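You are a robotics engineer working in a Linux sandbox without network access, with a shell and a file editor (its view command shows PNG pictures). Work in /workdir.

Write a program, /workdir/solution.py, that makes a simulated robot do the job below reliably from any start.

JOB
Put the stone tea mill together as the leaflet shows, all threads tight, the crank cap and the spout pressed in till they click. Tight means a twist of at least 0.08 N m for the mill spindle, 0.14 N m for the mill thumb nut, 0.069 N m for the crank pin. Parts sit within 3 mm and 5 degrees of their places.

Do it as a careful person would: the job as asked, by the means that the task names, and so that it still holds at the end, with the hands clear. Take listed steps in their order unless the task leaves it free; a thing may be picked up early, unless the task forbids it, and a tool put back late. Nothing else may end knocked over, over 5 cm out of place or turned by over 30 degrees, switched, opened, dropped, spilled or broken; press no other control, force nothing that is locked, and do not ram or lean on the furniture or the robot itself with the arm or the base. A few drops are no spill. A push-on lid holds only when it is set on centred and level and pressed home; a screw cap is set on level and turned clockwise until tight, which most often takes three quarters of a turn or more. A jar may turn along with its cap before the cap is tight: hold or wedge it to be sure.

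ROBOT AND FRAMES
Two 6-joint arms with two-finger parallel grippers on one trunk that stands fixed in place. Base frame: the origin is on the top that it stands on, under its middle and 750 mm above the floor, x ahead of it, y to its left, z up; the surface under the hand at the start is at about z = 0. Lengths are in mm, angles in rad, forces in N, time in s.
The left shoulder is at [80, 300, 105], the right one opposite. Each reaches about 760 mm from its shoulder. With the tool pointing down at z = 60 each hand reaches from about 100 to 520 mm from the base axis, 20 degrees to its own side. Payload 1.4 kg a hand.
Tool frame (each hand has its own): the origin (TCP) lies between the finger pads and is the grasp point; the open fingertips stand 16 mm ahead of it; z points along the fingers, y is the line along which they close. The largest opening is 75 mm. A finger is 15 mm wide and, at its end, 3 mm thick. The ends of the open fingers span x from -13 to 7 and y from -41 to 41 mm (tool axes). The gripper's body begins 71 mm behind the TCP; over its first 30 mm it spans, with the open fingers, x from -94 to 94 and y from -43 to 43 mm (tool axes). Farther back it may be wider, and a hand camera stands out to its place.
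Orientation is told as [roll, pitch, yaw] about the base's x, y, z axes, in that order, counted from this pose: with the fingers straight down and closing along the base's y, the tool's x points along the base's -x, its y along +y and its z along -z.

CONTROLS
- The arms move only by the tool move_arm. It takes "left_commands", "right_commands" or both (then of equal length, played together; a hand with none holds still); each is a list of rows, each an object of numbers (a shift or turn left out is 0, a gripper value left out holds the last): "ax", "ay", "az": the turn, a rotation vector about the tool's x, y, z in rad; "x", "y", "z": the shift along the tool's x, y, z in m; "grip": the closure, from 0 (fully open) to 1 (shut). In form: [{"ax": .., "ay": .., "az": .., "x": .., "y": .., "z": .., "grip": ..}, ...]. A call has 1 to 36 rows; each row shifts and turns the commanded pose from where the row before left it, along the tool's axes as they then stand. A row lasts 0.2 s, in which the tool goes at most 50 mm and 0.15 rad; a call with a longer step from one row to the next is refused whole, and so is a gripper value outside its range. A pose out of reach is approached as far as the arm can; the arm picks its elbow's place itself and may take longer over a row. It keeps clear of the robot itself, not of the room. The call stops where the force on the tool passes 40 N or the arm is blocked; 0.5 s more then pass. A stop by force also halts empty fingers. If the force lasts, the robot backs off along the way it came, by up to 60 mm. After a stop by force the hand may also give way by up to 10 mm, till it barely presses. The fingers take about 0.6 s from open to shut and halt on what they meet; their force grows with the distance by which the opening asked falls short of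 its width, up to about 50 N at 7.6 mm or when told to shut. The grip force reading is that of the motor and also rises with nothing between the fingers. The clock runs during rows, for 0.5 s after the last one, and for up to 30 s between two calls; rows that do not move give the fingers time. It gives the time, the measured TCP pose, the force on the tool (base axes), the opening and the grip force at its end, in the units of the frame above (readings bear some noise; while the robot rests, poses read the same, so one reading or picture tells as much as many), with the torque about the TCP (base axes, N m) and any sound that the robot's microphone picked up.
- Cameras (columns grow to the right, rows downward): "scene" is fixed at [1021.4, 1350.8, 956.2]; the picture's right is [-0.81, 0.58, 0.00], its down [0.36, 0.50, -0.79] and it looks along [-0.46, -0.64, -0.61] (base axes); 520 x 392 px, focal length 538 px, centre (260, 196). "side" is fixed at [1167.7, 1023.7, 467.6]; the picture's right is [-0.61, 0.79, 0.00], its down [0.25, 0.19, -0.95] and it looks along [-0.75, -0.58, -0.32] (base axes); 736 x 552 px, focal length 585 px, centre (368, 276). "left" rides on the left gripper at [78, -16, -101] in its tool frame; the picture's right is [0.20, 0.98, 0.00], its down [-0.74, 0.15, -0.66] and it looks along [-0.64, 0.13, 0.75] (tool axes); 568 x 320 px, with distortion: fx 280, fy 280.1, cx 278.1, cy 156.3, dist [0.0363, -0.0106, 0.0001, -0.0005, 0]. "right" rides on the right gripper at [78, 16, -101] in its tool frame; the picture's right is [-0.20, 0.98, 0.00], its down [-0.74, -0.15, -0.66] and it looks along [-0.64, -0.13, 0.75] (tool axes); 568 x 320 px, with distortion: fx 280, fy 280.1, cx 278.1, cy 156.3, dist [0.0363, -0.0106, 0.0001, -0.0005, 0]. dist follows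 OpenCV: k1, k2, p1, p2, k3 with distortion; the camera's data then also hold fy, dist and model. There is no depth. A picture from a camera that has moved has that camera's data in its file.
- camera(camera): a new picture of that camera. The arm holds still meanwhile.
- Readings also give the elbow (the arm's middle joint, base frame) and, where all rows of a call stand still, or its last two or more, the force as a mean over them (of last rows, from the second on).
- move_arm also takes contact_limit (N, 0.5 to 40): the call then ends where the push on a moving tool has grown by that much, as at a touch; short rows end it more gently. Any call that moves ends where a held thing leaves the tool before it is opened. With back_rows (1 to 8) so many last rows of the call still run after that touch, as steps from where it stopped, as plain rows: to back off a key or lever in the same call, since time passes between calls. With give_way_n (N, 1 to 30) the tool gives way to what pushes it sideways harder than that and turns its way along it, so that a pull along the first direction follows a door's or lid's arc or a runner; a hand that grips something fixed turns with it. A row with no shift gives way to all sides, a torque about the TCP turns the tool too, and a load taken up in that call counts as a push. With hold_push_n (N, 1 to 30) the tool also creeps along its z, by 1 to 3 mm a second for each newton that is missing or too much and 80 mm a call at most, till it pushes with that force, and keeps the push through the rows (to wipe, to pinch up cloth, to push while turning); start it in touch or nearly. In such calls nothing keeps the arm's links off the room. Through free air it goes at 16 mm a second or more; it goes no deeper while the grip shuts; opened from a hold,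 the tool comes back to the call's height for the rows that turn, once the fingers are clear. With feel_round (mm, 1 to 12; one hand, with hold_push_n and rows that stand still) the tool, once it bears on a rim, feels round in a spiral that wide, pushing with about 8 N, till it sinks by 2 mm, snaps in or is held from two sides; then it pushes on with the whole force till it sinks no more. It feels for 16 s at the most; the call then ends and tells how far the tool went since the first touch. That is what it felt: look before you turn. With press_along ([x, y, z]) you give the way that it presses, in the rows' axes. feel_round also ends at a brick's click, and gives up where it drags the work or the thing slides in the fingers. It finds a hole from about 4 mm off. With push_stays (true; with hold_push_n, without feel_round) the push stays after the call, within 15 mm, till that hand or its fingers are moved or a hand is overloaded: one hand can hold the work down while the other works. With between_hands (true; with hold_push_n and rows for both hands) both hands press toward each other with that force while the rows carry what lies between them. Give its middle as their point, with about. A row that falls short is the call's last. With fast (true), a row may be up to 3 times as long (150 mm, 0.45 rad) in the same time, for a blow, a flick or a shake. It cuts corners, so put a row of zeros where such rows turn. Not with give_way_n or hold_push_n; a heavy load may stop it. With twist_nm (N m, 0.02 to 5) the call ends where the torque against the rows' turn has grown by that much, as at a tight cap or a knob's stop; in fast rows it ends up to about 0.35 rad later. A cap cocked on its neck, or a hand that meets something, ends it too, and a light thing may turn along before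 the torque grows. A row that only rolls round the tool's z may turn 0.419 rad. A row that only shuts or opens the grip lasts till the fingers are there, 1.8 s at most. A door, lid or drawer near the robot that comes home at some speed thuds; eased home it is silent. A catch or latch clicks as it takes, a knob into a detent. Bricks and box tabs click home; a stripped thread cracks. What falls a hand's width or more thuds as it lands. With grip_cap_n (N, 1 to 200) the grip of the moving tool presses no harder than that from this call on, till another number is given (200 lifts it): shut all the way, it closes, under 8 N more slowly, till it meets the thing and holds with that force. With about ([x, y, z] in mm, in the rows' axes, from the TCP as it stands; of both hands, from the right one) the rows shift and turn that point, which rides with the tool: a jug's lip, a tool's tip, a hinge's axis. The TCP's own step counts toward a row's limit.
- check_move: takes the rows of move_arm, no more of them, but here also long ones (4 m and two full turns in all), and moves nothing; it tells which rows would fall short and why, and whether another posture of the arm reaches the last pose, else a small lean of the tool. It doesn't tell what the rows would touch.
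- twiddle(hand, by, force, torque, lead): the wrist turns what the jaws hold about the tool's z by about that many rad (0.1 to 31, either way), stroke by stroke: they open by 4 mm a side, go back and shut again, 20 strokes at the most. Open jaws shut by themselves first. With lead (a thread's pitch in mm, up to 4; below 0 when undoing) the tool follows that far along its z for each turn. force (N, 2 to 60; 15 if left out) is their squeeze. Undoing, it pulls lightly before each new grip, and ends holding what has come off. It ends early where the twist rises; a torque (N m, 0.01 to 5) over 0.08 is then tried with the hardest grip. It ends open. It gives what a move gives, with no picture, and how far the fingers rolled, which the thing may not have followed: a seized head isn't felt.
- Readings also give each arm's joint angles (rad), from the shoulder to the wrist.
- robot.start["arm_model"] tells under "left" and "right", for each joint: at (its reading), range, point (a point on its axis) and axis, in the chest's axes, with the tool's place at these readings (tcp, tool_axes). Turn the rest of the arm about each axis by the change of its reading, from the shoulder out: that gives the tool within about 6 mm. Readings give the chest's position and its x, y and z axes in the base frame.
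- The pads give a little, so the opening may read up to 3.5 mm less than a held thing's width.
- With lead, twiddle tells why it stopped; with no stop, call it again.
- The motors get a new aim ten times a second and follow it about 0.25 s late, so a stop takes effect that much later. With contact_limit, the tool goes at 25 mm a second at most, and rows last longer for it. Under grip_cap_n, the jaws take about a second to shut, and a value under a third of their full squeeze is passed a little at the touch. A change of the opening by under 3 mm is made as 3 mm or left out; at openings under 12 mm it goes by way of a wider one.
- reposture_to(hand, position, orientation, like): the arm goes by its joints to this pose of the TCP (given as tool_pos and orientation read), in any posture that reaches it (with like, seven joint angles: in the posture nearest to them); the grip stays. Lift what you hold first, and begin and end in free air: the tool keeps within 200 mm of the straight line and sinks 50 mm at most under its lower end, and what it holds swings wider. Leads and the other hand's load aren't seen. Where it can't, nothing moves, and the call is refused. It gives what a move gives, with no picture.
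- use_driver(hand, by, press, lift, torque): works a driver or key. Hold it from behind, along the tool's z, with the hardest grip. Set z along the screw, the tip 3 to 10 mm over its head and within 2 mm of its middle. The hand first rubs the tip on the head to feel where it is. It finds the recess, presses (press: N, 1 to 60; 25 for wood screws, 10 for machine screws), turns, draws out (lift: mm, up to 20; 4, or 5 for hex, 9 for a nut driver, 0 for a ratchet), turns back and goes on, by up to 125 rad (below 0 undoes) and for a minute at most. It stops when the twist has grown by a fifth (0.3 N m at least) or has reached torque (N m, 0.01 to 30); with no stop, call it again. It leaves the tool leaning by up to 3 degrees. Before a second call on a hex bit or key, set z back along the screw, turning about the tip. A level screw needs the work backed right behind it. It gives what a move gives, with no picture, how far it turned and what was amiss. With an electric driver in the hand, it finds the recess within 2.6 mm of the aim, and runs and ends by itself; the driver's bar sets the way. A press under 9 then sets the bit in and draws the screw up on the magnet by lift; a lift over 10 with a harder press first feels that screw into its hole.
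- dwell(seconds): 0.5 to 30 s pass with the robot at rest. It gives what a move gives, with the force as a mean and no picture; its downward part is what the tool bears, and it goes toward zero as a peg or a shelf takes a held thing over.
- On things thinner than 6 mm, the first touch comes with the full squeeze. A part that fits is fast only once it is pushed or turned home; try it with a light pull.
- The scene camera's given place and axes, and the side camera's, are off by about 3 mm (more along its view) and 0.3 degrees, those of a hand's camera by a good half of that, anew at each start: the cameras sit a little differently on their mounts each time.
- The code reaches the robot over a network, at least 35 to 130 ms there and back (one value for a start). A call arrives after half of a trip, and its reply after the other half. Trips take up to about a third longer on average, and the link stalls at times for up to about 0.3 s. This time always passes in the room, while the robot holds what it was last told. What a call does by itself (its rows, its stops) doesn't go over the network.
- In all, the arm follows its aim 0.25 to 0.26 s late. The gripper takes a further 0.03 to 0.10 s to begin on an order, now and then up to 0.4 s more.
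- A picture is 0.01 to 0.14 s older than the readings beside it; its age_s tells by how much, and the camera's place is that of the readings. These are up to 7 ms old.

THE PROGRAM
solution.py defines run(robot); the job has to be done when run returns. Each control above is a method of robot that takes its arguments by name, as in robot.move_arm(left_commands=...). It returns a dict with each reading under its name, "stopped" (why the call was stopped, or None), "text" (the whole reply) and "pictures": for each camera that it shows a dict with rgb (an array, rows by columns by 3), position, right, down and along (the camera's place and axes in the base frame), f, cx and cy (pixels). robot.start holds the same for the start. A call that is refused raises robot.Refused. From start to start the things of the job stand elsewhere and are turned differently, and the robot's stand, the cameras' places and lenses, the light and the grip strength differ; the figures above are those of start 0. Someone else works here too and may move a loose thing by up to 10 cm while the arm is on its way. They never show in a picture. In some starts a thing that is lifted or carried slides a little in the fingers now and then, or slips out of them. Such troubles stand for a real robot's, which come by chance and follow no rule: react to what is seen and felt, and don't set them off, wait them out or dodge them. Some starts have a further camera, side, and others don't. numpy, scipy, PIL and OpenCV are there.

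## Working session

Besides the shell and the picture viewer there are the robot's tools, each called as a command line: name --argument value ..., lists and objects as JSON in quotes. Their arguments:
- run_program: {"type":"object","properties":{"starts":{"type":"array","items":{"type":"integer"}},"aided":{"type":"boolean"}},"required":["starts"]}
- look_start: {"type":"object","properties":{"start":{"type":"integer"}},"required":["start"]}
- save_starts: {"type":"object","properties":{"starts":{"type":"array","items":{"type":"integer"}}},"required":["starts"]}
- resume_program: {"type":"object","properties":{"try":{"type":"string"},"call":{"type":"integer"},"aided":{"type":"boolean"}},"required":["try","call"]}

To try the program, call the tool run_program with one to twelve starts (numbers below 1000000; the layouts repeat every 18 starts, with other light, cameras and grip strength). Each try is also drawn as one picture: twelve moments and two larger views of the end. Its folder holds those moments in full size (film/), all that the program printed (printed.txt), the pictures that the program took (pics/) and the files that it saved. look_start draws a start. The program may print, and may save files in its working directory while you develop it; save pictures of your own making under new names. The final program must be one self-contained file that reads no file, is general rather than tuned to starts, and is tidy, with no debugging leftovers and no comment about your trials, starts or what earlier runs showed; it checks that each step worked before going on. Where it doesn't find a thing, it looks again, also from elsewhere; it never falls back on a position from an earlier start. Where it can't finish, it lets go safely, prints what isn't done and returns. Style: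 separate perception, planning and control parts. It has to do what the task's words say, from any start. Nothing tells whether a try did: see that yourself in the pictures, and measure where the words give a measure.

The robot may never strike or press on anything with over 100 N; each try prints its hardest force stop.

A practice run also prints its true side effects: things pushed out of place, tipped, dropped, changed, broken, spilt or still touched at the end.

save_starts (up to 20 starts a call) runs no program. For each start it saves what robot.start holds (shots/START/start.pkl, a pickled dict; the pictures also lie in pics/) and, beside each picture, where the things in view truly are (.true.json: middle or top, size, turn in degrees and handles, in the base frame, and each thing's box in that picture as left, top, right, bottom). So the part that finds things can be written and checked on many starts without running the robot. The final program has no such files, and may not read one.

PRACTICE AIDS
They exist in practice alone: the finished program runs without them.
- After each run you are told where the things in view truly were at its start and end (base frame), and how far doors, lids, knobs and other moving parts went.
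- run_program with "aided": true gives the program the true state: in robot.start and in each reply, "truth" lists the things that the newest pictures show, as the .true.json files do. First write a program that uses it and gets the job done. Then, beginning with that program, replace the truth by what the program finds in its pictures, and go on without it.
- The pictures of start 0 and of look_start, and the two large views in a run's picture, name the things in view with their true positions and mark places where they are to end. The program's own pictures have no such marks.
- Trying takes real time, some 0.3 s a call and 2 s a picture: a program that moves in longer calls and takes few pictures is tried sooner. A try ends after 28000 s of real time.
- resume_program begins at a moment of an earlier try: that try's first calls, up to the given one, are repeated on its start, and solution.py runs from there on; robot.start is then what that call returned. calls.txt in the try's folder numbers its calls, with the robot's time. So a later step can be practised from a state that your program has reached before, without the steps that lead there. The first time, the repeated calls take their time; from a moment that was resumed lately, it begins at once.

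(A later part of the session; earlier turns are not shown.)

```bash
cd /workdir && cat src/60_job.py
```

```text
# ======================================================================================================
# The job
# ======================================================================================================

class Skills:
    """Looking and moving about. One arm works at a time, while the other rests."""

    GOOD = 0.5
    SLIDE = np.array([2.0, 0.15, 2.5, 0.004, 0.04, 0.004])

    def __init__(self, robot):
        self.robot, self.scene = robot, Scene()
        self.arms, self.active = [Arm(robot, side, self.scene) for side in ("left", "right")], None
        self.overhead = Frame(self.scene.estimate)
        self.overhead.put(None, picture_pose(robot.start["pictures"]["scene"]), spread(3, 5, 0.005, 0.005))
        self.finder = Finder(self.scene, [arm.tool for arm in self.arms])
        self.planner = Planner(self.scene, self.arms, self.finder)
        self.mill, self.runner, self.crank = (self.scene[name] for name in ("mill base", "runner stone", "crank"))
        self.glances = Counter()

    # ---- looking -------------------------------------------------------------------------------------

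    def calibrate(self, arm, view):
        """Fit the open fingers, which tells where the camera sits on the hand."""
        hand, view.hand, arm.fingers.shape = view.hand, None, finger_shape(arm.gap)
        self.scene.observe(view, [arm.fingers], 0.55)
        view.hand = hand

    def guesses(self, thing):
        """Allow for a slight chance move of a thing, and list the larger ones that it may have made, each with
        its handicap. A held thing drops between the fingers or, less likely, tips there."""
        if isinstance(thing.parent, Tool):
            thing.loosen(0.08 * self.SLIDE, shift(*PAD))
            plumb = pose(turn((0, np.arctan2(*-thing.parent.pose[2, (0, 2)]), 0)), PAD)
            overlap = carry(thing.pose, thing.corners)[:, 2].max() - carry(thing.parent.pose, TIP)[2]
            drops = [(0.1, partial(thing.loosen, np.r_[0.1 * drop, 0.15, 1, 0.004, 0.002 * drop, 0.004], plumb,
                                   np.r_[0, 0, drop, 0, 0, 0])) for drop in np.arange(1.5, overlap, 2.0)]
            tips = [(0.18 + abs(swing) / 2, partial(thing.loosen, self.SLIDE, plumb, np.r_[0, 0, drop, 0, swing, 0]))
                    for swing in (0, 0.1, -0.1, 0.2, -0.2, 0.3, -0.3) for drop in (0, 5)]
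            return drops + tips
        if thing is self.crank:
            self.runner.stir(0, 0, 0.02)
            swings = (0.1, -0.1, 0.22, -0.22, 0.34, -0.34)
            return [(0.1, partial(self.runner.stir, 0, 0, 0.05, swing)) for swing in swings]
        thing.stir(0.5, 0.03, 0.005)
        swings = (0, np.pi) if thing.name == SPOUT or thing.fallen else (0,)
        return [(0.1, partial(thing.stir, 3.5, 0.1, 0.03, swing)) for swing in swings]

    def look(self, arm, *needed):
        """Take a picture and fit all that it shows; the needed things have to be found in it."""
        scene, view = self.scene, arm.view()
        guesses = {thing: self.guesses(thing) for thing in needed}
        groups = {thing: [thing] for thing in needed}
        if self.crank in needed:
            groups[self.crank] += [rider for rider in scene.family(self.crank)[1:] if rider not in needed]
        others = [thing for thing in scene.in_view(view)
                  if thing not in sum(groups.values(), []) and not thing.rides_on(arm.tool)]
        riders = [thing for thing in others if any(map(thing.rides_on, needed))]
        shares = scene.observe(view, [thing for thing in others if thing not in riders], self.GOOD)
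        for thing in self.finder.missed(view, shares):
            self.doubt(thing)
        for thing in needed:
            held, least = thing.parent is arm.tool, 0.33 if thing is self.crank else 0.45
            share = scene.choose(view, groups[thing], guesses[thing], least)
            if held and (share < 0.25 or not arm.holds):
                raise Trouble(f"the {thing.name} has slipped")
            if not held and share < least:
                self.doubt(thing)
                raise Trouble(f"the {thing.name} isn't where it was")
            thing.trust = Thing.SURE
        scene.observe(view, riders, self.GOOD)
        return view

    def bearers(self, thing):
        """The crank, if the thing goes round with it."""
        return [self.crank] * (thing is self.crank or thing.rides_on(self.crank))

    def doubt(self, thing):
        """Have a thing searched for again. One on a peg may have been moved with its board, or off its peg."""
        if thing.parent is self.scene["peg board"]:
            thing.anchor = thing.pose[:3, 3]
            self.doubt(thing.parent)
        thing.trust = Thing.LOST if thing.parent and thing is not self.crank else Thing.SIGHTED
        self.glances[thing] = 0

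    def loaded(self, arm):
        return any(thing.parent is arm.tool for thing in self.scene.found)

    def look_out(self, arm, tool):
        self.travel(arm, tool, None if self.loaded(arm) else FULL_GAP)

    def inspect(self, thing):
        """Look at a thing from a place that shows it well."""
        arm, tool = self.planner.close_up([(thing, thing.pose)], self.active)
        self.look_out(arm, tool)
        self.look(arm, thing)

    def leads(self, wanted):
        """The things that deserve a closer look, each with the pose at which to look for it."""
        leads = [(thing, thing.pose) for thing in self.scene.found
                 if thing.trust == Thing.SIGHTED and self.glances[thing] < (2 if thing.name in BYSTANDERS else 3)]
        for thing in wanted:
            haunts = [host.pose @ local for host, local in thing.haunts if not host.lost]
            if thing.trust == Thing.LOST and self.glances[thing] < len(haunts):
                leads.append((thing, haunts[self.glances[thing]]))
        return sorted(leads, key=lambda lead: (lead[0].name in BYSTANDERS, self.glances[lead[0]]))

    @reckoning()
    def survey(self, wanted):
        """Look round, from ever new places, until the wanted things are found and nothing is in doubt."""
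        table = table_points(self.arms)
        seen, overhead_turn = np.zeros(len(table)), 4 if self.active else 0
        for count in range(30):
            lost = [thing for thing in wanted
                    if thing.lost or thing.trust < Thing.SURE and thing.name not in BYSTANDERS]
            leads = self.leads(wanted)
            if not lost and not leads:
                return
            if count == overhead_turn:
                self.park()
                self.finder.scan(View(self.robot.camera(camera="scene")["pictures"]["scene"], self.overhead))
                continue
            if leads:
                self.glances[leads[0][0]] += 1
                arm, tool = self.planner.close_up(leads, self.active)
            else:
                middles = [thing.pose[:3, 3] for thing in lost + [self.mill] if thing.known][:1]
                worths = sum((1 / (1 + ((table - middle) ** 2).sum(1) / 200 ** 2) for middle in middles),
                             np.full(len(table), 0.05))
                detail = 0.9 if min(thing.size for thing in lost) < 60 else 0.4
                arm, tool, shown = self.planner.viewpoint(table, worths, seen, detail, self.active)
                if np.maximum(shown - seen, 0).sum() < 8:
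                    return
                seen = np.maximum(seen, shown)
            arm.failures.append((tool, 1.0))
            with suppress(Blocked):
                self.look_out(arm, tool)
            self.finder.scan(self.active.view())

    # ---- moving about --------------------------------------------------------------------------------

    def travel(self, arm, goal, gap=None, then=None):
        """Go to a pose by a clear way, if the robot can follow it and go on from there to the pose then."""
        if self.active not in (None, arm):
            self.park()
        self.active, arm.aim = arm, goal if then is None else then
        arm.resync()
        onward = [] if then is None else [arm.tool.reading_for(then)]
        take_off = [arm.pose, shift(z=30) @ arm.pose] if arm.lift < arm.tool.load else []
        ways = self.planner.room(arm).route(take_off[-1] if take_off else arm.pose, goal, max(gap or 0, arm.gap))
        for stops in itertools.islice(ways, 5):
            commands = arm.joint_path([*take_off, *stops], 26 if self.loaded(arm) else 42)
            if arm.allows(commands + onward):
                row = sum(separation(commands[0], command)[0] < 40 for command in commands[:-1][:6])
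                arm.play(commands, {} if gap is None else {row: gap})
                arm.lift = arm.tool.load
                return arm.resync()
        raise Blocked(f"the {arm.side} arm has no clear way")

    def park(self):
        if self.active:
            self.travel(self.active, rest_pose(self.active))
        self.active = None

    def reach_for(self, arm, thing, grasp, gap):
        """Bring the open hand round a thing; grasp is the tool's pose in the thing's frame."""
        planned = thing.pose @ grasp
        self.travel(arm, self.planner.room(arm).backed(planned, 70), gap, planned)
        self.calibrate(arm, self.look(arm, *self.bearers(thing), thing))
        distance, angle = separation(planned, thing.pose @ grasp)
        if distance > 15 or angle > 15 * DEG:
            raise Trouble(f"the {thing.name} lies otherwise than planned")
        arm.go(thing.pose @ grasp @ shift(z=-26))
        self.look(arm, thing)
        arm.go(thing.pose @ grasp @ shift(z=-6))
        arm.go(thing.pose @ grasp)
        arm.settle(thing.pose @ grasp, PAD, 1.3, 1.3, 2)

    def let_go(self, arm):
        if arm.lift:
            arm.play(arm.bearing(0.0))
        arm.tool.load = 0.0
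        if arm.holds:
            arm.open(opening(arm.gap + 1, NARROW))
        arm.go(self.planner.room(arm).backed(arm.pose, 50), 15)


class Assembly(Skills):
    """The leaflet's steps. Each raises Trouble where it goes wrong, and can be taken up again from there."""

    PATIENCE, FUMBLES = 12, 3
    PROBES = ((0, 0), (0, 0), (1.5, 0), (-1.5, 0), (0, 1.5), (0, -1.5), (3, 0), (-3, 0))

    def __init__(self, robot):
        super().__init__(robot)
        self.done, self.turned, self.fumbles = set(), 0.0, 0

    # ---- carrying ------------------------------------------------------------------------------------

    def pick(self, step, transfer):
        """Take a part and lift it. One that is taken askew turns its face toward the pads."""
        thing, arm, closing = self.scene[step.name], transfer.arm, transfer.grasp[:3, 1]
        self.reach_for(arm, thing, transfer.grasp, transfer.gap)
        if thing.anchor is None:
            thing.anchor = thing.pose[:3, 3]
        arm.close(step.force)
        if not arm.spans(transfer.width):
            self.doubt(thing)
            raise Trouble(f"the fingers missed the {thing.name}")
        face = closing * (np.abs(closing) > 0.7 if step.name == SPOUT or abs(closing[2]) > 0.7 else (1, 1, 0))
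        support, askew, self.fumbles = thing.parent, np.cross(unit(face), closing) @ transfer.grasp[:3, :3], 0
        thing.hand_to(arm.tool, spread(0.4, 0.3, 0.01, 0))
        thing.loosen(np.r_[0, 1.5, 0, np.abs(askew) / 2 + (0.01, 0, 0.01)], shift(*PAD), np.r_[0, 0, 0, askew / 2])
        thing.loosen(spread(0, 0, 0, 0.02 * (thing.name in TURNED)))
        if support is self.scene["peg board"]:
            support.loosen(spread(1.5, 0, 0, 0.02))
        if self.lift(step, arm):
            self.look(arm, thing)

    def lift(self, step, arm):
        """Raise the held part straight off what it stands on, and tell whether that was done. A heavy one on the
        table is taken up only as it is carried off, since the outstretched arm can't hold it still."""
        thing = self.scene[step.name]
        beside, above, _ = self.misfit(step)
        arm.tool.load, arm.lift_point = step.weight, carry(thing.local, (0, 0, thing.middle[2]))
        if step.weight and beside >= 15:
            return False
        rise = step.clear - above if beside < 15 else 40 - thing.pose[2, 3] if thing.pose[2, 3] < 25 else 15
        start, taut = arm.pose, arm.bearing(step.weight)
        arm.play(taut + straight(taut[-1], shift(z=np.clip(rise, 0, 16)) @ taut[-1], 4))
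        if rise > 16:
            arm.go(shift(z=rise) @ start)
        return True

    def put_down(self, step, arm, stop):
        """Leave the held part on the table; unseen if the pictures keep failing to tell how it lies in the hand."""
        thing = self.scene[step.name]
        self.travel(arm, shift(z=30) @ stop @ inverse(thing.local), then=stop @ inverse(thing.local))
        if self.fumbles < self.FUMBLES:
            self.look(arm, thing)
        arm.go(shift(z=8) @ stop @ inverse(thing.local))
        arm.slide((stop[2, 3] - 3 - thing.pose[2, 3]) * UP, 4)
        thing.settle()
        self.let_go(arm)

    def set_on(self, step, arm, landing):
        """Lower the held part onto its seat. Where it stops at the mouth, probe round about."""
        thing, host = self.scene[step.name], self.scene[step.host]

        def goal(height, aside=(0, 0)):
            tool = self.planner.seat(step) @ shift(step.out, 0, height) @ landing @ inverse(thing.local)
            back = unit(tool[:3, 0] * (1, 1, 0))
            return shift(*aside[0] * back + aside[1] * np.cross(UP, back)) @ tool

        def line_up(tool, tolerance):
            arm.go(tool)
            arm.settle(tool, thing.local[:3, 3], tolerance, 2.5)

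        def lower(height, pace):
            arm.slide((height - self.misfit(step)[1]) * UP, pace)

        def entered():
            beside, above, _ = self.misfit(step)
            return self.clicked(step) or beside < 7 and above < max(step.mouth - 3, (step.mouth + step.rest) / 2)

        self.travel(arm, goal(step.clear), then=goal(step.rest))
        self.look(arm, thing, self.mill, *self.bearers(host))
        if step.clear > step.mouth + 20:
            line_up(goal(step.clear - 4), 2.0)
        for aside in self.PROBES:
            line_up(goal(step.mouth + 6), 1.5)
            self.look(arm, thing, *self.bearers(host))
            line_up(goal(step.mouth + 3, aside), 0.7)
            lower(step.mouth - 8, 3)
            if step.snug:
                self.push(arm, thing.local[:3, 3], 32, lambda force: force >= 8 and not entered())
            if entered():
                break
        else:
            raise Jammed(f"the {thing.name} doesn't go on the {host.name}")
        if step.out:
            arm.slide(-(step.out + 3) * self.mill.pose[:3, 0], 2)
        while self.misfit(step)[1] > step.rest + 14:
            height = self.misfit(step)[1] - 11
            arm.go(goal(height), 4)
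            if self.misfit(step)[1] > height + 7:
                arm.relax()
                break
        else:
            lower(min(step.rest - 4, self.misfit(step)[1]), 6)
        here = inverse(host.pose) @ thing.pose
        thing.put(host, upright(*step.seat, yaw_of(here)) @ shift(z=np.clip(self.misfit(step)[1], 0, step.rest + 1)),
                  spread(0.7 + step.out, 2, 0.015, 0.02 * (thing.name in TURNED)))
        self.let_go(arm)

    def misfit(self, step):
        """How far a part lies beside its seat and above it, and how much it tilts."""
        here = inverse(self.planner.seat(step)) @ self.scene[step.name].pose
        return np.hypot(*here[:2, 3]), here[2, 3], tilt_of(here)

    def seated(self, step):
        thing, (beside, above, tilt) = self.scene[step.name], self.misfit(step)
        slack = 2 if step.finish == "press" else 1
        return thing.parent is self.scene[step.host] and (self.clicked(step) or (
            beside < 4.5 and -4 < above < step.rest + 3.5 * slack and tilt < 5 * DEG * slack))

    def clicked(self, step):
        return step.finish == "press" and any(arm.clicked for arm in self.arms)

    def bring(self, step):
        """Take a part to its seat, by way of the table where no single grasp serves or a grasp keeps failing."""
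        thing, seat = self.scene[step.name], (self.scene[step.host], shift(*step.seat) @ shift(z=step.rest))
        self.turned = 0.0
        for _ in range(7):
            stop, fallen = None, False
            if thing.rides_on(Tool):
                arm, = (arm for arm in self.arms if arm.tool is thing.parent)
            else:
                transfer = self.planner.transfer(step)
                arm, stop, fallen = transfer.arm, transfer.stop, thing.fallen
                self.pick(step, transfer)
            fit = stop is None and self.fumbles < self.FUMBLES and arm.spans(step.width)
            landing = self.planner.landing(step, arm) if fit else None
            if landing is None:
                self.put_down(step, arm, self.planner.put_aside(step, arm) if stop is None else stop)
                if self.fumbles >= self.FUMBLES:
                    self.doubt(thing)
                    raise Trouble(f"the {thing.name} didn't lie well in the hand")
                if fallen:
                    self.look(arm, thing)
                continue
            thing.haunts = [seat] + [haunt for haunt in thing.haunts if haunt[0] is not seat[0]]
            self.set_on(step, arm, landing)
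            self.look(arm, *self.bearers(thing), thing)
            if self.seated(step):
                return
            break
        raise Trouble(f"the {thing.name} isn't on its seat")

    # ---- turning and pressing ------------------------------------------------------------------------

    @staticmethod
    def arc(arm, place, grasp, start, end, angle=0.14):
        """Commands that swing the hand round the upright axis through a place."""
        lag = (arm.command - arm.tool.reading)[2, 3]
        azimuths = np.linspace(start, end, 2 + int(abs(end - start) / angle))[1:]
        return [shift(z=lag) @ arm.tool.reading_for(upright(*place, azimuth) @ grasp) for azimuth in azimuths]

    def take_for_turning(self, step, gap):
        """Bring an open hand round a seated part. Return the arm, the tool's pose at azimuth 0 over the part's
        foot, and the least, the present and the greatest azimuth."""
        thing = self.scene[step.name]
        arm, lean, *ends = self.planner.strokes(step)
        grasp, middle = hold(step.tip, lean), np.mean(ends)
        self.reach_for(arm, thing, inverse(thing.pose) @ upright(*thing.pose[:3, 3], middle) @ grasp, gap)
        for k, way in enumerate((-1, 1)):
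            while not arm.allows(self.arc(arm, thing.pose[:3, 3], grasp, middle, ends[k] + 0.05 * way)):
                ends[k] -= 0.15 * way
                if (ends[k] - middle) * way < 0:
                    raise Blocked(f"the {arm.side} arm can't turn the {thing.name}")
        return arm, grasp, ends[0], middle, ends[1]

    def screw(self, step):
        """Turn a part stroke by stroke until it is down and the twist has stayed high for three strokes."""
        thing, gap = self.scene[step.name], step.width + 18
        arm, grasp, low, middle, high = self.take_for_turning(step, gap)

        def tool(azimuth):
            return upright(*thing.pose[:3, 3], azimuth) @ grasp

        def azimuth():
            return middle + wrap(yaw_of(arm.pose @ inverse(grasp)) - middle)

        start, firm = middle, 0
        for count in range(20 + int(50 / (high - low))):
            arm.close(step.force)
            if not arm.spans(step.width):
                self.doubt(thing)
                raise Trouble(f"the fingers missed the {thing.name}")
            end = max(low, start - 0.45) if firm else low
            why = arm.attempt([arm.command] + self.arc(arm, thing.pose[:3, 3], grasp, start, end),
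                              **({} if firm else dict(twist_nm=0.12)))
            if why and "torque" not in why:
                raise Blocked(f"the {arm.side} arm {why}")
            turned = start - azimuth()
            self.turned += turned
            firm = firm + 1 if why or arm.sense("ft_torque")[2] > 0.13 else 0
            if not firm and self.misfit(step)[1] > 0:
                thing.nominal = shift(z=-0.9 * turned / (2 * np.pi)) @ thing.nominal
            if count % 4 == 0 or firm:
                thing.loosen(spread(0.3, 0.5, 0.005, 0))
                self.look(arm, *self.bearers(thing))
            if firm >= 3:
                if self.turned > 5.5 * 2 * np.pi or self.misfit(step)[1] < 1.5:
                    return self.let_go(arm)
                firm = 0
            arm.open(gap)
            start = min(high, azimuth() + 0.45) if firm else high
            arm.play(straight(arm.command, arm.command_for(tool(azimuth())))
                     + self.arc(arm, thing.pose[:3, 3], grasp, azimuth(), start, 0.25), fast=True)
            arm.settle(tool(start), PAD, 2.2, 1.5, 1)
        raise Trouble(f"the {thing.name} doesn't get tight")

    def align(self, step):
        """Turn the runner by its hub until the crank points away from the spout."""
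        for _ in range(6):
            self.inspect(self.crank)
            miss = wrap(yaw_of(self.mill.pose) - yaw_of(self.runner.pose))
            if abs(miss) < (6 if step is RUNNER else 2.5) * DEG:
                return
            arm, grasp, low, middle, high = self.take_for_turning(RUNNER, opening(RUNNER.width))
            swing, place = np.clip(miss, low - high, high - low), self.runner.pose[:3, 3]
            start = np.clip(middle, low - min(swing, 0), high - max(swing, 0))
            arm.play([arm.command] + self.arc(arm, place, grasp, middle, start))
            arm.close(45)
            self.runner.loosen(spread(0.3, 0.2, 0.003, 0.05), twist=np.r_[0, 0, 0, 0, 0, 0.93 * swing])
            arm.play(self.arc(arm, place, grasp, start, start + swing))
            arm.open(opening(RUNNER.width))
            arm.play(self.arc(arm, place, grasp, start + swing, middle))
            self.let_go(arm)
        raise Trouble("the crank doesn't turn")

    def swing(self, _step):
        """Where no hand could bring the spout in level, push the mill round by its board's front corner."""
        for _ in range(3):
            angle = self.planner.swing()
            if abs(angle) < DEG:
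                return
            self.shove(angle)

    def shove(self, angle):
        """Keep asking the hand to be a little inside the board: the push grows until the mill gives way."""
        mill, way = self.mill, np.sign(angle)
        arm, tool = self.planner.shove(angle)
        goal, lever = yaw_of(mill.pose) + angle, carry(tool, TIP)[0] - PIVOT[0, 3]

        def inside(depth, height=0.0):
            return mill.pose @ shift(0, way * depth, height) @ tool

        self.travel(arm, self.planner.room(arm).backed(inside(-16, 20), 30), 0.0, inside(-16))
        self.look(arm, mill)
        arm.go(inside(-16, 20))
        arm.go(inside(-16), 8)
        arm.settle(inside(-16), TIP, 3, 1.5)
        arm.go(inside(0), 6)
        for _ in range(14 + int(abs(angle) * lever / 6)):
            arm.go(inside(10), 6)
            _, depth, rise = carry(inverse(mill.pose) @ arm.pose, TIP) - carry(tool, TIP)
            if rise > 8:
                break
            swing = way * max(way * depth, 0) / lever
            mill.loosen(spread(30, 0, 0, 0.12) * np.sqrt(swing * angle), mill.local @ PIVOT, np.r_[[0] * 5, swing])
            if way * wrap(goal - yaw_of(mill.pose)) < DEG:
                break
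        arm.relax()
        arm.go(inside(-14))
        arm.go(inside(-14, 25))
        with suppress(Trouble):
            self.inspect(mill)
        self.survey([mill])

    @staticmethod
    def push(arm, point, most, enough=lambda force: False):
        """Press down at a point of the tool, harder and harder, until it clicks or the hand slips off."""
        start = carry(arm.pose, point)
        for force in range(4, most + 1, 4):
            if arm.clicked or arm.attempt(arm.bearing(-force, point)) or enough(force):
                break
            if np.linalg.norm(carry(arm.pose, point) - start) > 12 + force / 3 or arm.sense("ft_force")[2] > 34:
                break
        arm.attempt(arm.bearing(0.0))

    def press(self, step):
        """Push a part home with the shut fingertips."""
        thing = self.scene[step.name]
        if not self.clicked(step):
            arm, tool = self.planner.poke(step)
            above = self.planner.seat(step) @ shift(z=20) @ tool
            self.travel(arm, self.planner.room(arm).backed(above, 25), 0.0, self.planner.seat(step) @ tool)
            self.look(arm, *self.bearers(thing), thing)
            above = self.planner.seat(step) @ shift(z=14) @ tool
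            arm.go(above)
            arm.settle(above, TIP, 1.0, 3)
            arm.go(self.planner.seat(step) @ tool, 5)
            self.push(arm, TIP, 44)
            arm.slide(20 * UP)
            arm.go(self.planner.room(arm).backed(arm.pose, 30))
            thing.loosen(spread(1, 2, 0.03, 0))
            self.look(arm, *self.bearers(thing), thing)
        if not self.clicked(step):
            raise Trouble(f"the {thing.name} doesn't click")

    # ---- the steps -----------------------------------------------------------------------------------

    @reckoning()
    def work(self, step):
        """Do what is left of a step."""
        thing = self.scene[step.name]
        self.survey([self.mill, thing])
        for needed in (self.mill, thing):
            if needed.lost:
                for other in [other for other in self.scene.found if not other.parent]:
                    self.doubt(other)
                raise Missing(f"the {needed.name} isn't to be found")
        if self.seated(step):
            self.inspect(thing)
        if not self.seated(step):
            self.done.discard(step)
            if step.prepare and not thing.rides_on(Tool):
                getattr(self, step.prepare)(step)
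            self.bring(step)
        if step not in self.done:
            if step.finish:
                getattr(self, step.finish)(step)
            turn_left = yaw_of(thing.local) * (step is RUNNER)
            thing.put(thing.parent, upright(*step.seat, turn_left), spread(0.4, 0.4, 0.004, 0.02 * (step is RUNNER)))
            self.done.add(step)

    def recover(self, step, trouble):
        """Get the working hand clear, and note what has become of the part."""
        arm, thing = self.active, self.scene[step.name]
        if isinstance(trouble, Stuck):
            self.scene.forget_unsure()
            if not thing.rides_on(Tool):
                return self.doubt(thing)
        if arm is None:
            return
        if arm.aim is not None:
            arm.failures.append((arm.aim, 2 * BARRED if isinstance(trouble, Blocked) else 2.0))
        held = thing.parent is arm.tool
        arm.pause()
        if arm.strain > 10:
            arm.relax()
        if held:
            if arm.holds:
                self.fumbles += max(trouble.weight, 1)
                return self.lift(step, arm)
            thing.put(None, shift(*thing.pose[:2, 3]), np.zeros(6))
            thing.trust, self.glances[thing] = Thing.LOST, 0
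        if held or self.planner.room(arm).judge(arm.pose[None], FULL_GAP)[0][0] < 25:
            self.let_go(arm)

    def fit(self, step):
        """Work at a step until it is done. Return what stands in the way, or None."""
        for arm in self.arms:
            arm.failures, arm.clicked = [], False
        patience = self.PATIENCE
        while True:
            try:
                return self.work(step)
            except Trouble as trouble:
                with suppress(Trouble):
                    self.recover(step, trouble)
                patience -= trouble.weight
                if patience <= 0:
                    return trouble

    def review(self, step):
        """Look at a loose part once more, and put it back if it has been moved. Return what is amiss, or None."""
        thing = self.scene[step.name]
        with suppress(Trouble):
            return self.inspect(thing)
        with suppress(Trouble):
            self.survey([thing])
        if thing.lost:
            return Trouble("it can't be seen on its seat")
        return self.fit(step) if self.misfit(step)[0] > 15 else None

    def leave(self):
        """Put down what is still held, and take the hands away."""
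        for step, arm, _ in itertools.product(STEPS, self.arms, range(self.FUMBLES + 2)):
            try:
                if self.scene[step.name].parent is arm.tool:
                    self.put_down(step, arm, self.planner.put_aside(step, arm))
            except Trouble as trouble:
                with suppress(Trouble):
                    self.recover(step, trouble)
        with suppress(Trouble):
            self.park()

    def run(self):
        with suppress(Trouble), reckoning():
            self.finder.scan(View(self.robot.start["pictures"]["scene"], self.overhead))
        for arm in self.arms:
            arm.attempt(straight(arm.command, rest_pose(arm)))
        with suppress(Trouble):
            self.survey(list(self.scene.things.values()))
        for act, step in [(self.fit, step) for step in STEPS] + [(self.review, LID), (self.review, SIEVE)]:
            trouble = act(step)
            if trouble:
                self.done.discard(step)
                print(f"Stopped at the {step.name}: {trouble}.")
                break
        self.leave()
        missing = [step.name for step in STEPS if step not in self.done]
        print("Not fitted: " + ", ".join(missing) + "." if missing else "The mill is put together.")


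def run(robot):
    Assembly(robot).run()
```

```bash
cd /workdir && cat src/40_planning.py
```

```text
# ======================================================================================================
# Planning
# ======================================================================================================

@dataclass(frozen=True)
class Step:
    """One step of the leaflet. The heights clear, mouth and rest count from the part's seat."""

    name: str
    host: str           # what the part goes on
    seat: tuple         # its place in the host's frame
    width: float        # across the fingers
    tip: float          # the fingertips stay so far above its foot
    clear: float        # from this height it comes straight down
    mouth: float        # here the close fit begins
    rest: float = 0.0   # here it stops when only set on
    force: float = 35.0
    prepare: str = ""   # what is done before it is fetched
    finish: str = ""    # what is done once it is set on
    weight: float = 0.0
    out: float = 0.0    # it comes down so far out from the mill's axis, and is then pushed in
    snug: bool = False  # it falls off unless it is pressed on while held


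STEPS = (
    Step("mill spindle", "mill base", (0, 0, 100), 13.7, 18, 30, 10.2, 6, 45, finish="screw"),
    Step("brass sleeve", "mill spindle", (0, 0, 0), 21.5, 16, 72, 45),
    Step("runner stone", "mill spindle", (0, 0, 0), 42.6, 33, 72, 40, force=200, finish="align", weight=5.9),
    Step("mill thumb nut", "mill spindle", (0, 0, 47.5), 26, 2.5, 31, 11.8, 6.5, 35, finish="screw"),
    Step("crank pin", "crank", (-80.6, 0, 26), 11.8, 28, 28, 9, 6, 38, finish="screw"),
    Step("crank grip", "crank pin", (0, 0, 12.3), 23.6, 20, 66, 44),
    Step("crank cap", "crank pin", (0, 0, 56.8), 19.6, 3, 28, 8.3, 1, 200, finish="press", snug=True),
    Step("copper hopper", "runner stone", (0, 0, 31.6), 60, 29, 45, 14.5, force=25, prepare="align"),
    Step("hopper lid", "copper hopper", (0, 0, 43.3), 19.6, 18, 25, 7, force=25),
    Step("powder bowl", "mill base", (124, 0, 12), 58, 17, 64, 5.5, force=30, prepare="swing"),
    Step("powder sieve", "powder bowl", (0, 0, 27.5), 58, 7.5, 25, 6, force=25),
    Step(SPOUT, "mill base", (81.3, 0, 65.3), 22, 1.5, 24, 14.3, 1, 30, "swing", "press", out=2.5),
)
RUNNER, LID, BOWL, SIEVE, LAST = STEPS[2], *STEPS[8:]

PAD, TIP = np.array([-2.5, 0.0, 6.0]), np.array([1.0, 0.0, 15.2])
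POLE = [(12 - 0.3 * z, 0, z, 36) for z in range(120, 650, 45)]
LEANS = np.arange(-25, 56, 10) * DEG
AZIMUTHS = np.arange(-180, 180, 15) * DEG
LEAST_ROOM, LEAST_MARGIN, BARRED = 3.0, 0.05, 15.0
WIDE, NARROW = 24.0, 14.0  # by how much the open fingers stand wider than a part
PIVOT, CORNER = shift(x=-85), np.array([150.0, 82.0, 7.0])


def hold(tip, lean):
    """The tool's pose in a part's frame, leaning over from -x, with the fingertips at the height tip."""
    height = tip + 9.2 * np.cos(lean) + (8.8 if lean > 0 else 1.8) * abs(np.sin(lean))
    return pose(turn((0, -lean, 0)) @ DOWN, (0, 0, height)) @ shift(*-PAD)


def spins(angles):
    return np.array([upright(yaw=angle) for angle in angles])


def pointing(ways):
    """The tool's poses with its shut fingertips on the origin, for each azimuth, lean and lean to the side."""
    return np.array([upright(yaw=azimuth) @ pose(turn((side, 0, 0)) @ turn((0, -lean, 0)) @ DOWN) @ shift(*-TIP)
                     for azimuth, lean, side in ways])


def opening(width, play=WIDE):
    return min(width + play, FULL_GAP)


def arm_pose(arm, heading, radius, height, lean):
    """A tool's pose in the plane of the arm; the heading counts away from the robot's middle."""
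    side = np.sign(arm.kinematics.base[1])
    return upright(*arm.kinematics.base, 0, side * heading) @ pose(turn((0, -lean, 0)) @ DOWN, (radius, 0, height))


def rest_pose(arm):
    return arm_pose(arm, 20 * DEG, 290, 330, 50 * DEG)


def lookouts(arm):
    """Poses high over the table from which the hand's camera looks down."""
    poses = []
    for place in ((230, 250, 22 * DEG), (280, 280, 30 * DEG), (280, 340, 42 * DEG), (280, 400, 55 * DEG),
                  (350, 400, 55 * DEG)):
        angles = arm.kinematics.solve(arm_pose(arm, 0, *place))[0]
        for wrist in itertools.product((-45, -25, 0, 25, 45), (-105, -80, -50, 0, 50, 80, 105)):
            poses.append(arm.kinematics.forward(angles + np.r_[0, 0, 0, 0, wrist] * DEG)[0])
    base = shift(*arm.kinematics.base)
    headings = spins(np.arange(-75, 76, 15) * DEG)[:, None]
    return (base @ headings @ inverse(base) @ np.array(poses)).reshape(-1, 4, 4)


def table_points(arms, step=30):
    """Points spread over the table where an arm reaches."""
    x, y = np.mgrid[-20:700:step, -950:951:step].reshape(2, -1)
    radius = np.min([np.hypot(x - arm.kinematics.base[0], y - arm.kinematics.base[1]) for arm in arms], 0)
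    return np.c_[x, y, 0 * x + 20.0][(radius > 100) & (radius < 620) & (np.hypot(x, y) > 80)]


class Room:
    """What one arm has to keep clear of while the other rests. What it carries counts as part of the hand."""

    def __init__(self, scene, arm, other, ignore=()):
        self.arm = arm
        things = [thing for thing in scene.known if thing not in ignore]
        self.load = [carry(inverse(arm.pose) @ thing.pose, thing.corners) for thing in things
                     if thing.rides_on(arm.tool)]
        self.solids = [(thing.shape, inverse(thing.pose), carry(thing.pose, thing.middle), thing.size)
                       for thing in things if not thing.rides_on(arm.tool)]
        self.feet = [(shape, shift(*-place), place + 50 * UP, 130)
                     for shape, place in robot_feet(one.kinematics.base for one in (arm, other))]
        hand, parked = hand_spheres(FULL_GAP, other.mount), rest_pose(other)
        hand = hand[hand[:, 3] > 10]
        links = other.kinematics.spheres(other.kinematics.solve(parked[None])[0])[0] + (0, 0, 0, 6)
        self.robot = np.vstack([POLE, links, np.c_[carry(parked, hand[:, :3]), hand[:, 3] + 10], (*parked[:3, 3], 60)])

    @staticmethod
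    def _keep_off(free, points, radii, solids):
        """Lessen the room round each sphere to what the solids leave it."""
        for shape, to_local, middle, size in solids:
            near = np.nonzero(((points - middle) ** 2).sum(-1) < (size + radii + 30) ** 2)
            if len(near[0]):
                local = carry(to_local, points[near])
                free[near] = np.minimum(free[near], np.min([s.distance(local) for s in shape], 0) - radii[near[1]])

    def judge(self, tools, gap, carried=False):
        """For each pose: the room left round hand and arm (mm), and the joints' margin (rad)."""
        angles, margin = self.arm.tool.angles_for(tools)
        room, reached = np.zeros(len(tools)), np.flatnonzero(margin > -0.1)
        hand = hand_spheres(gap, self.arm.mount)
        hand = np.vstack([hand] + [np.c_[corners, np.zeros(len(corners))] for corners in self.load * carried])
        points = hand[:, :3] @ tools[reached, :3, :3].transpose(0, 2, 1) + tools[reached, None, :3, 3]
        links = self.arm.kinematics.spheres(angles[reached])
        points, radii = np.concatenate([points, links[..., :3]], 1), np.r_[hand[:, 3], np.full(links.shape[1], 50.0)]
        free, own = points[..., 2] - radii, slice(len(hand))
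        self._keep_off(free, points, radii, self.solids)
        self._keep_off(free[:, own], points[:, own], radii[own], self.feet)
        upper_arm = links[:, None, :3] - (0, 0, 0, 8)
        for spheres, bulk in ((self.robot, radii > 10), (upper_arm, np.flatnonzero(radii[own] > 10))):
            apart = np.linalg.norm(points[:, bulk, None] - spheres[..., :3], axis=-1) - spheres[..., 3]
            free[:, bulk] = np.minimum(free[:, bulk], apart.min(-1) - radii[bulk])
        room[reached] = free.min(1)
        return room, margin

    def cost(self, tools, gap, offsets, pressing=False):
        """How awkward each pose is, together with those that lie by the offsets above it and behind it. A hand
        that presses needs play in the wrist, which bends under the load."""
        shape, tools = tools.shape[:-2], tools.reshape(-1, 4, 4)
        cost, fit = np.full(len(tools), np.inf), np.arange(len(tools))
        least = np.full((2, len(tools)), np.inf)
        for rise, back in offsets:
            judged = self.judge(shift(z=rise) @ tools[fit] @ shift(z=-back), gap)
            least[:, fit] = np.minimum(least[:, fit], judged)
            fit = np.flatnonzero((least[0] >= LEAST_ROOM) & (least[1] >= LEAST_MARGIN))
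        angles = self.arm.tool.angles_for(tools[fit])[0]
        cost[fit] = (4 / np.minimum(least[0, fit], 20)) ** 2 + (0.07 / least[1, fit]) ** 2 + 0.15 * angles[:, 5] ** 2
        cost[fit] += 8 * pressing * np.maximum(angles[:, 3] + 0.35 - self.arm.kinematics.high[3], 0)
        for failed, penalty in self.arm.failures:
            alike = (tools[:, :3, :3] * failed[:3, :3]).sum((1, 2)) > 1 + 2 * np.cos(20 * DEG)
            cost += penalty * (alike & (np.linalg.norm(tools[:, :3, 3] - failed[:3, 3], axis=1) < 40))
        return cost.reshape(shape)

    def route(self, start, goal, gap):
        """Ways through the joints' space between two poses, the best first, each as the true poses to pass."""
        ways = []
        for stops in itertools.product([start], self._exits(start, gap), self._exits(goal, gap), [goal]):
            angles = self.arm.tool.angles_for(np.array(stops))[0]
            ways.append((np.abs(np.diff(angles, axis=0)).max(1).sum(), stops, angles))
        tight = []
        for _, stops, angles in sorted(ways, key=lambda way: way[0]):
            tools = np.array([self.arm.kinematics.forward(a + share * (b - a))[0] for a, b in zip(angles, angles[1:])
                              for share in np.linspace(0, 1, 2 + int(np.abs(b - a).max() / 0.05))])
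            drift = (start - tools[0], goal - tools[-1])
            tools += drift[0] + np.linspace(0, 1, len(tools))[:, None, None] * (drift[1] - drift[0])
            room = self.judge(tools, gap, carried=True)[0]
            from_ends = [np.linalg.norm(tools[:, :3, 3] - tools[end, :3, 3], axis=1) for end in (0, -1)]
            wanted = np.minimum(25, np.minimum(room[0] + 0.3 * from_ends[0], room[-1] + 0.3 * from_ends[1]) - 3)
            shortfall = (wanted - room).max()
            if shortfall <= 0:
                yield stops[1:]
            elif room.min() >= min(room[0] - 1, room[-1] - 1, 8):
                tight.append((shortfall, stops[1:]))
        yield from (stops for _, stops in sorted(tight, key=lambda way: way[0]))

    def backed(self, tool, most):
        """The pose drawn back along the fingers, as far as the arm reaches."""
        options = np.array([tool @ shift(z=-back) for back in np.linspace(most, 10, 7)])
        return options[np.argmax(np.r_[self.arm.tool.angles_for(options[:-1])[1] > LEAST_MARGIN, True])]

    def _exits(self, tool, gap):
        """Poses by which to leave or to come to a pose: higher ones, tipped outward as far as the arm needs."""
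        outward = unit(np.r_[tool[:2, 3] - self.arm.kinematics.base, 0])
        exits = [tool]
        for rise, out in itertools.product((70, 150, 250), (0, -100, 70)):
            place = tool[:3, 3] + rise * UP + out * outward
            options = np.array([pose(turn(np.cross(outward, UP) * tip) @ tool[:3, :3], place)
                                for tip in np.arange(0, 0.9, 0.1)])
            room, margin = self.judge(options, gap)
            exits += list(options[(margin > LEAST_MARGIN) & (room > 10)][:1])
        return exits


@dataclass
class Transfer:
    """One carry of a part: the arm, the tool's pose in the part's frame, the part's width across the fingers,
    their opening, and where the part is put down on the way (None: it goes straight to its seat)."""

    cost: float
    arm: "Arm"
    grasp: np.ndarray
    width: float
    gap: float
    stop: np.ndarray = None


class Planner:
    TAKE = ((0, 0), (0, 25), (0, 50), (30, 0))

    def __init__(self, scene, arms, finder):
        self.scene, self.arms, self.finder, self.mill = scene, arms, finder, scene["mill base"]

    def room(self, arm, *ignore):
        other, = (one for one in self.arms if one is not arm)
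        return Room(self.scene, arm, other, ignore)

    def viewpoint(self, points, worths, seen, detail, active):
        """The arm and the pose whose picture adds most to how well (0 to 1) the points have been seen, and how
        well it shows each. detail is the wanted number of pixels to a millimetre."""
        options, floor = [], 0 if self.scene["leaflet"].trust == Thing.SURE else 320
        for arm in self.arms:
            tools = lookouts(arm)
            room, margin = self.room(arm).judge(tools, FULL_GAP, carried=True)
            tools = tools[(room > 35) & (margin > 0.1) & (tools[:, 2, 3] > floor)]
            if not len(tools):
                continue
            cameras = tools @ arm.mount
            quality = np.array([arm.lens.sharpness(camera, points) for camera in cameras]).clip(0, detail) / detail
            way = np.abs(arm.tool.angles_for(tools)[0] - arm.tool.angles).max(1) + 4 * (active not in (arm, None))
            effort = 1 + way / 12 + sum(penalty * (np.linalg.norm(tools[:, :3, 3] - failed[:3, 3], axis=1) < 130)
                                        for failed, penalty in arm.failures) / 3
            for k in np.argsort(-np.maximum(quality - seen, 0) @ worths / effort)[:12]:
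                shown = quality[k] * self.scene.open_to(cameras[k, :3, 3], points)
                options.append((np.maximum(shown - seen, 0) @ worths / effort[k], arm, tools[k], shown))
        if not options:
            raise Stuck("no arm has room to look round")
        return max(options, key=lambda option: option[0])[1:]

    def close_up(self, places, active):
        """The arm and the pose from which to see the first of some things well, and the others if possible.
        Each is given with the pose at which it is looked for."""
        clouds = [carry(frame, thing.outline) for thing, frame in places]
        worths = np.concatenate([np.full(len(cloud), (0.25 if number else 1) / len(cloud))
                                 for number, cloud in enumerate(clouds)])
        return self.viewpoint(np.vstack(clouds), worths, 0, 1.4, active)[:2]

    def seat(self, step):
        place = self.scene[step.host].pose @ shift(*step.seat)
        return upright(*place[:3, 3], yaw_of(self.mill.pose))

    def _favour(self, arm):
        """The arm on the far side from the mill is less welcome."""
        return 0.5 * (arm.kinematics.base[1] * self.mill.pose[1, 3] < 0)

    @staticmethod
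    def _holds(step):
        """The tool's poses in a part's frame, and their demerits."""
        if step.name != SPOUT:
            return np.array([hold(step.tip, lean) for lean in LEANS]), (LEANS - 20 * DEG) ** 2
        ways = list(itertools.product((-15, 0, 17, 22, 27), (0, np.pi), np.arange(-35, 36, 5) * DEG))
        return (np.array([upright(along, yaw=yaw) @ hold(step.tip, lean) for along, yaw, lean in ways]),
< truncated lines 271-290 >
...nug)

    def landing(self, step, arm):
        """The best turn over its seat for the part as the arm holds it; None if there is none."""
        costs = self._landing_costs(self.room(arm), step, inverse(self.scene[step.name].local)[None])[0]
        costs += 0.15 * np.abs(AZIMUTHS) if step is RUNNER else 0
        return self._landings(step)[costs.argmin()] if costs.min() < BARRED else None

    def transfer(self, step):
        """The best next carry of a part. The fingers open less wide where they have no room otherwise."""
        options = []
        for play in (WIDE, NARROW):
            options += (self._rightings if self.scene[step.name].fallen else self._deliveries)(step, play)
            if any(option.cost < 8 for option in options):
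                break
        if not any(np.isfinite(option.cost) for option in options):
            raise Stuck(f"no arm can bring the {step.name} to its place")
        return min(options, key=lambda option: option.cost)

    def _deliveries(self, step, play):
        """Carries that take a standing part to its seat or, failing that, to a spot from where there is one."""
        thing, gap = self.scene[step.name], opening(step.width, play)
        holds, demerits = self._holds(step)
        turns, doubts = self._turns(step)
        rooms = [self.room(arm, thing) for arm in self.arms]
        takes = np.array([room.cost(thing.pose @ turns @ holds[:, None], gap, self.TAKE) for room in rooms])
        sets = np.array([self._landing_costs(room, step, holds) + self._favour(room.arm) for room in rooms])
        takes, sets = takes + demerits[:, None] + doubts, sets + demerits[:, None]
        total = takes[..., None] + sets[:, :, None]
        if step is RUNNER:
            total += 0.15 * np.abs(wrap(AZIMUTHS[:, None] - AZIMUTHS))
        a, h, t, _ = np.unravel_index(total.argmin(), total.shape)
        yield Transfer(total.min(), self.arms[a], turns[t] @ holds[h], step.width, gap)
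        if total.min() > sets.min() + 2.5:
            yield from itertools.islice(self._relays(step, gap, rooms, turns, takes, sets.min(2)), 6)

    def free_spots(self, thing):
        """Places on the table with room for a thing, the soundest and nearest to the mill first."""
        spots = table_points(self.arms, 35) * (1, 1, 0)
        radius = np.min([np.linalg.norm(spots[:, :2] - arm.kinematics.base, axis=1) for arm in self.arms], 0)
        spots = spots[(radius > 190) & (radius < 400) & (spots[:, 0] > 120)]
        spots = spots[self.finder.on_table(spots)]
        for other in self.scene.known:
            if other not in self.scene.family(thing) and not other.rides_on(Tool):
                spots = spots[other.distance(spots + 10 * UP) > thing.size + 25]
        distance = np.linalg.norm(spots - self.mill.pose[:3, 3], axis=1)
        return spots[np.argsort(distance + 4000 * self.finder.flaws(spots))]

    def _relays(self, step, gap, rooms, turns, takes, sets):
        """Carries that leave a part on the table, placed so that a second one reaches its seat."""
        holds, firsts = self._holds(step)[0], takes.min(2)
        useful = np.isfinite(firsts) & (firsts <= np.sort(firsts, None)[:16].max())
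        useful |= np.isfinite(sets) & (sets <= np.sort(sets, None)[:6].max())
        for spot in self.free_spots(self.scene[step.name]) if np.isfinite(firsts.min() + sets.min()) else ():
            stops = shift(*spot) @ spins(AZIMUTHS)
            costs = np.full((*useful.shape, len(stops)), np.inf)
            for room, cost, some in zip(rooms, costs, useful):
                cost[some] = room.cost(stops @ holds[some][:, None], gap, self.TAKE)
            second = (costs + sets[..., None]).min((0, 1))
            total = firsts[..., None] + costs + (second if step.name == SPOUT else second.min())
            a, h, s = np.unravel_index(total.argmin(), total.shape)
            if np.isfinite(total.min()):
                spin = turns[takes[a, h].argmin()]
                yield Transfer(total.min() + 1, self.arms[a], spin @ holds[h], step.width, gap, stops[s] @ inverse(spin))

    @staticmethod
    def _stands(thing):
        """The poses over the origin in which a fallen part may be let go, to end a quarter turn nearer to standing,
        and their demerits. A squat part drops the last bit."""
        tip, drops = turn_vector(thing.rest[:3, :3]), (0, 5, 10) if thing.name == SPOUT else (0, 2, 5)
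        if thing.rest[2, 2] < -0.5:
            ends = [(way * (90 + short) * DEG, short / 20) for short in (0, 10, 20) for way in (1, -1)]
        else:
            steady = np.arctan2(np.abs(thing.corners[thing.corners[:, 2] < 1, 1]).max(), thing.middle[2])
            ends = [(share * steady, 6 * share ** 2) for share in (0, 0.25, 0.5)]
        return (np.array([shift(z=drop) @ laid(thing.corners, end * unit(tip)) for end, _ in ends for drop in drops]),
                np.array([demerit + drop / thing.size * 2 for _, demerit in ends for drop in drops]))

    @staticmethod
    def _grips(thing, gap, points, yaws, sides):
        """The tool's poses in a fallen part's frame, and their demerits: round each of some points of it, with
        the fingers closing at each yaw, and tipped to each side as far as both still reach down to the point."""
        grasps, demerits = [], []
        for point, yaw, side, lean in itertools.product(carry(thing.rest, points), yaws, sides, range(-35, 51, 10)):
            tip = max(point[2] - 10, 1 + gap / 2 * abs(np.sin(side)))
            if tip < max(point[2] - 3, 1.5):
                grasps.append(upright(*point, yaw) @ nudge([0, 0, 0, side, 0, 0]) @ shift(z=-point[2])
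                              @ hold(tip, lean * DEG))
                demerits.append(8 * abs(side) + 3 * abs(np.sin(2 * yaw)) * thing.turns(thing.rest))
        return inverse(thing.rest) @ np.array(grasps), np.array(demerits)

    def _fetching_grips(self, step, play):
        """All the ways to take hold of a fallen part, by its width across the fingers."""
        thing, sides = self.scene[step.name], np.arange(-20, 21, 10) * DEG
        length, breadth, _ = np.ptp(carry(thing.rest, thing.corners), axis=0)
        points = [(x, 0, 9) for x in (0, -15, 10)] if step.name == SPOUT else [
            (0, 0, z) for z in step.tip + np.array([5, 12, -4, 19]) if 6 < z <= 2 * thing.middle[2] - 1]
        ways = [(step.width, points[:1], AZIMUTHS, [0])]
        if thing.turns(thing.rest):
            yaws = np.array([-20, 0, 20, 160, 180, 200]) * DEG
            ways = [(breadth if step.name == SPOUT else step.width, points, yaws, sides),
                    (length, [thing.middle], [-np.pi / 2, np.pi / 2], sides)]
        for width, *way in ways:
            yield width, *self._grips(thing, opening(width, play), *way)

    def _rightings(self, step, play):
        """Carries in which the hand rolls a fallen part about the line along which the fingers close, and others
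        that only fetch it to where that can be done."""
        thing, spots = self.scene[step.name], self.free_spots(self.scene[step.name])[:24:4]
        width, point, yaw = (65, (0, 0, 4), np.pi / 2) if step.name == SPOUT else (step.width, (0, 0, step.tip + 12), 0)
        grasps = self._grips(thing, 0, [point], (yaw, yaw + np.pi), [0])[0]
        turns, (stands, demerits) = spins([0] if thing.turns(thing.rest) else AZIMUTHS), self._stands(thing)
        places = np.array([shift(*spot) @ spins(AZIMUTHS) for spot in spots]).reshape(-1, 1, 4, 4)
        stops, lays, onward = (places @ stands).reshape(-1, 4, 4), places @ thing.rest, np.inf
        costs = {arm: partial(self.room(arm, thing).cost, offsets=self.TAKE) for arm in self.arms if len(spots)}
        for arm, cost in costs.items():
            gap = opening(width, play)
            ups = np.array([(cost(places @ stands @ grasp, gap) + demerits).ravel() for grasp in grasps])
            onward = np.minimum(onward, (cost(lays @ grasps, gap) + ups.min(1)).min(1))
            for take, grasp, up in zip(cost(thing.pose @ turns @ grasps[:, None], gap), grasps, ups):
                spin = turns[take.argmin()]
                yield Transfer(take.min() + up.min(), arm, spin @ grasp, width, gap, stops[up.argmin()] @ inverse(spin))
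        for (width, grasps, demerits), arm in itertools.product(self._fetching_grips(step, play), costs):
            gap = opening(width, play)
            takes = costs[arm](thing.pose @ grasps, gap) + demerits + 3
            for k in np.argsort(takes)[:min(np.isfinite(takes).sum(), 10)]:
                total = takes[k] + costs[arm](lays[:, 0] @ grasps[k], gap) + onward
                yield Transfer(total.min(), arm, grasps[k], width, gap, lays[total.argmin(), 0])

    def put_aside(self, step, arm):
        """A pose on the table, or a little over it, to which the arm can bring the part that it holds."""
        thing, room = self.scene[step.name], self.room(arm)
        as_held = laid(thing.corners, turn_vector(thing.pose[:3, :3]))
        for rest, drop, spot in itertools.product([*thing.rests, as_held], (0, 5, 12), self.free_spots(thing)):
            stops = shift(*spot + drop * UP) @ spins(AZIMUTHS) @ rest
            costs = room.cost(stops @ inverse(thing.local), opening(arm.gap), self.TAKE)
            if costs.min() < BARRED:
                return stops[costs.argmin()]
        raise Stuck(f"there is no room to put the {thing.name} down")

    def poke(self, step):
        """The arm and the pose in which its shut fingertips stand on top of a part that is to be pressed in.
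        On the spout they lie across both walls."""
        thing, options = self.scene[step.name], []
        point, azimuths = (0, 0, 16), AZIMUTHS
        if step.name == SPOUT:
            point, azimuths = (-3, 0, 12), np.array([-110, -100, -90, -80, -70, 70, 80, 90, 100, 110]) * DEG
        ways = list(itertools.product(azimuths, np.arange(5, 41, 5) * DEG, np.arange(-30, 31, 10) * DEG))
        demerits = np.array([3 * (lean - 20 * DEG) ** 2 + 3 * side ** 2 for _, lean, side in ways])
        tools = shift(*point) @ pointing(ways)
        for arm in self.arms:
            costs = self.room(arm, thing).cost(self.seat(step) @ tools, 0, ((4, 0), (20, 0), (20, 25)), True) + demerits
            options.append((costs.min() + self._favour(arm), arm, tools[costs.argmin()]))
        cost, arm, tool = min(options, key=lambda option: option[0])
        if not np.isfinite(cost):
            raise Stuck(f"no arm can press on the {thing.name}")
        return arm, tool

    @contextmanager
    def _swung(self, angle):
        """Suppose the mill turned about its back."""
        before = self.scene.state
        self.mill.loosen(np.zeros(6), self.mill.local @ PIVOT, np.r_[0, 0, 0, 0, 0, angle])
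        yield
        self.scene.state = before

    def swing(self):
        """By how much the mill has to be turned for a hand to bring the spout to its seat with ease."""
        scene, mill, options = self.scene, self.mill, [(np.inf, 0.0)]
        holds, demerits = self._holds(LAST)
        for angle in np.arange(-45, 46, 3) * DEG:
            with self._swung(angle):
                others = [thing for thing in scene.found if not thing.parent and thing is not mill]
                gaps = np.array([min(one.distance(carry(another.pose, another.outline)).min()
                                     for one, another in itertools.permutations((mill, other))) for other in others])
                for step in (BOWL, SIEVE):
                    scene[step.name].put(scene[step.host], shift(*step.seat), np.zeros(6))
                cost = min((self._landing_costs(self.room(arm, scene[SPOUT]), LAST, holds)[:, 0] + demerits).min()
                           for arm in self.arms)
            if abs(angle) > DEG:
                cost += 1.5 + 4 * abs(angle) + 0.1 * np.maximum(15 - gaps, 0).sum()
            options += [(cost, angle)] * bool(np.isfinite(cost))
        return min(options)[1]

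    def shove(self, angle):
        """The arm that turns the mill by this angle with its shut fingers, and the tool's pose in the mill's
        frame, with the fingertips against the board's side near its front. They should meet it first, or the
        fingers would ride up its edge."""
        ways = np.array(list(itertools.product(np.arange(-180, 180, 7.5), range(-5, 61, 5), range(-40, 41, 5)))) * DEG
        tools, way = pointing(ways), np.sign(angle)
        hand = hand_spheres(0, self.arms[0].mount)
        points = hand[hand[:, 3] <= 0, :3] @ tools[:, :3, :3].transpose(0, 2, 1) + tools[:, None, :3, 3]
        low, high = (np.where((points[..., 2] > a) & (points[..., 2] < b), way * points[..., 1], -99).max(1)
                     for a, b in ((-9, 4), (8, 20)))
        awkward = (ways[:, 1] - 15 * DEG) ** 2 + ways[:, 2] ** 2 + 2 * np.maximum(high - low + 1, 0)
        choices = list(itertools.product(np.flatnonzero(high < low + 1.5), (0, 25, 50)))
        demerits = np.array([awkward[k] + back / 30 for k, back in choices])
        tools = np.array([shift(CORNER[0] - back, -way * (CORNER[1] + low[k]), CORNER[2]) @ tools[k]
                          for k, back in choices])
        options = []
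        for arm in self.arms:
            near = shift(y=-16 * way) @ tools
            costs = demerits + self.room(arm).cost(self.mill.pose @ near, 0, ((0, 0), (20, 0), (20, 30)), True)
            for share in (0.5, 1):
                with self._swung(share * angle):
                    costs += self.room(arm).cost(self.mill.pose @ near, 0, ((0, 0), (20, 0)), True)
            options.append((costs.min(), arm, tools[costs.argmin()]))
        cost, arm, tool = min(options, key=lambda option: option[0])
        if not np.isfinite(cost):
            raise Stuck("no arm can turn the mill")
        return arm, tool

    def strokes(self, step):
        """The best way to turn a seated part: the arm, the lean, and the least and greatest azimuth."""
        thing, options = self.scene[step.name], []
        for arm in self.arms:
            room, place = self.room(arm, thing), thing.pose[:3, 3]
            x, y = place[:2] - arm.kinematics.base
            azimuths = np.arctan2(y, x) + np.arange(-95, 96, 5) * DEG
            for lean in np.arange(10, 51, 5) * DEG:
                tools = shift(*place) @ spins(azimuths) @ hold(step.tip, lean)
                fit = room.cost(tools, step.width + 18, ((0, 0), (-step.rest / 2, 0), (8, 0))) < BARRED
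                fit &= np.isfinite(room.cost(tools[[len(tools) // 2]], step.width + 18, ((0, 35),)))
                ends = np.flatnonzero(np.diff(np.r_[0, fit, 0])).reshape(-1, 2)
                bias = -1.4 * self._favour(arm) - 2 * lean
                options += [(azimuths[b - 1] - azimuths[a] + bias, arm, lean, azimuths[a + 1], azimuths[b - 2])
                            for a, b in ends if b - a > 8]
        if not options:
            raise Stuck(f"no arm can turn the {step.name}")
        return max(options, key=lambda option: option[0])[1:]
```

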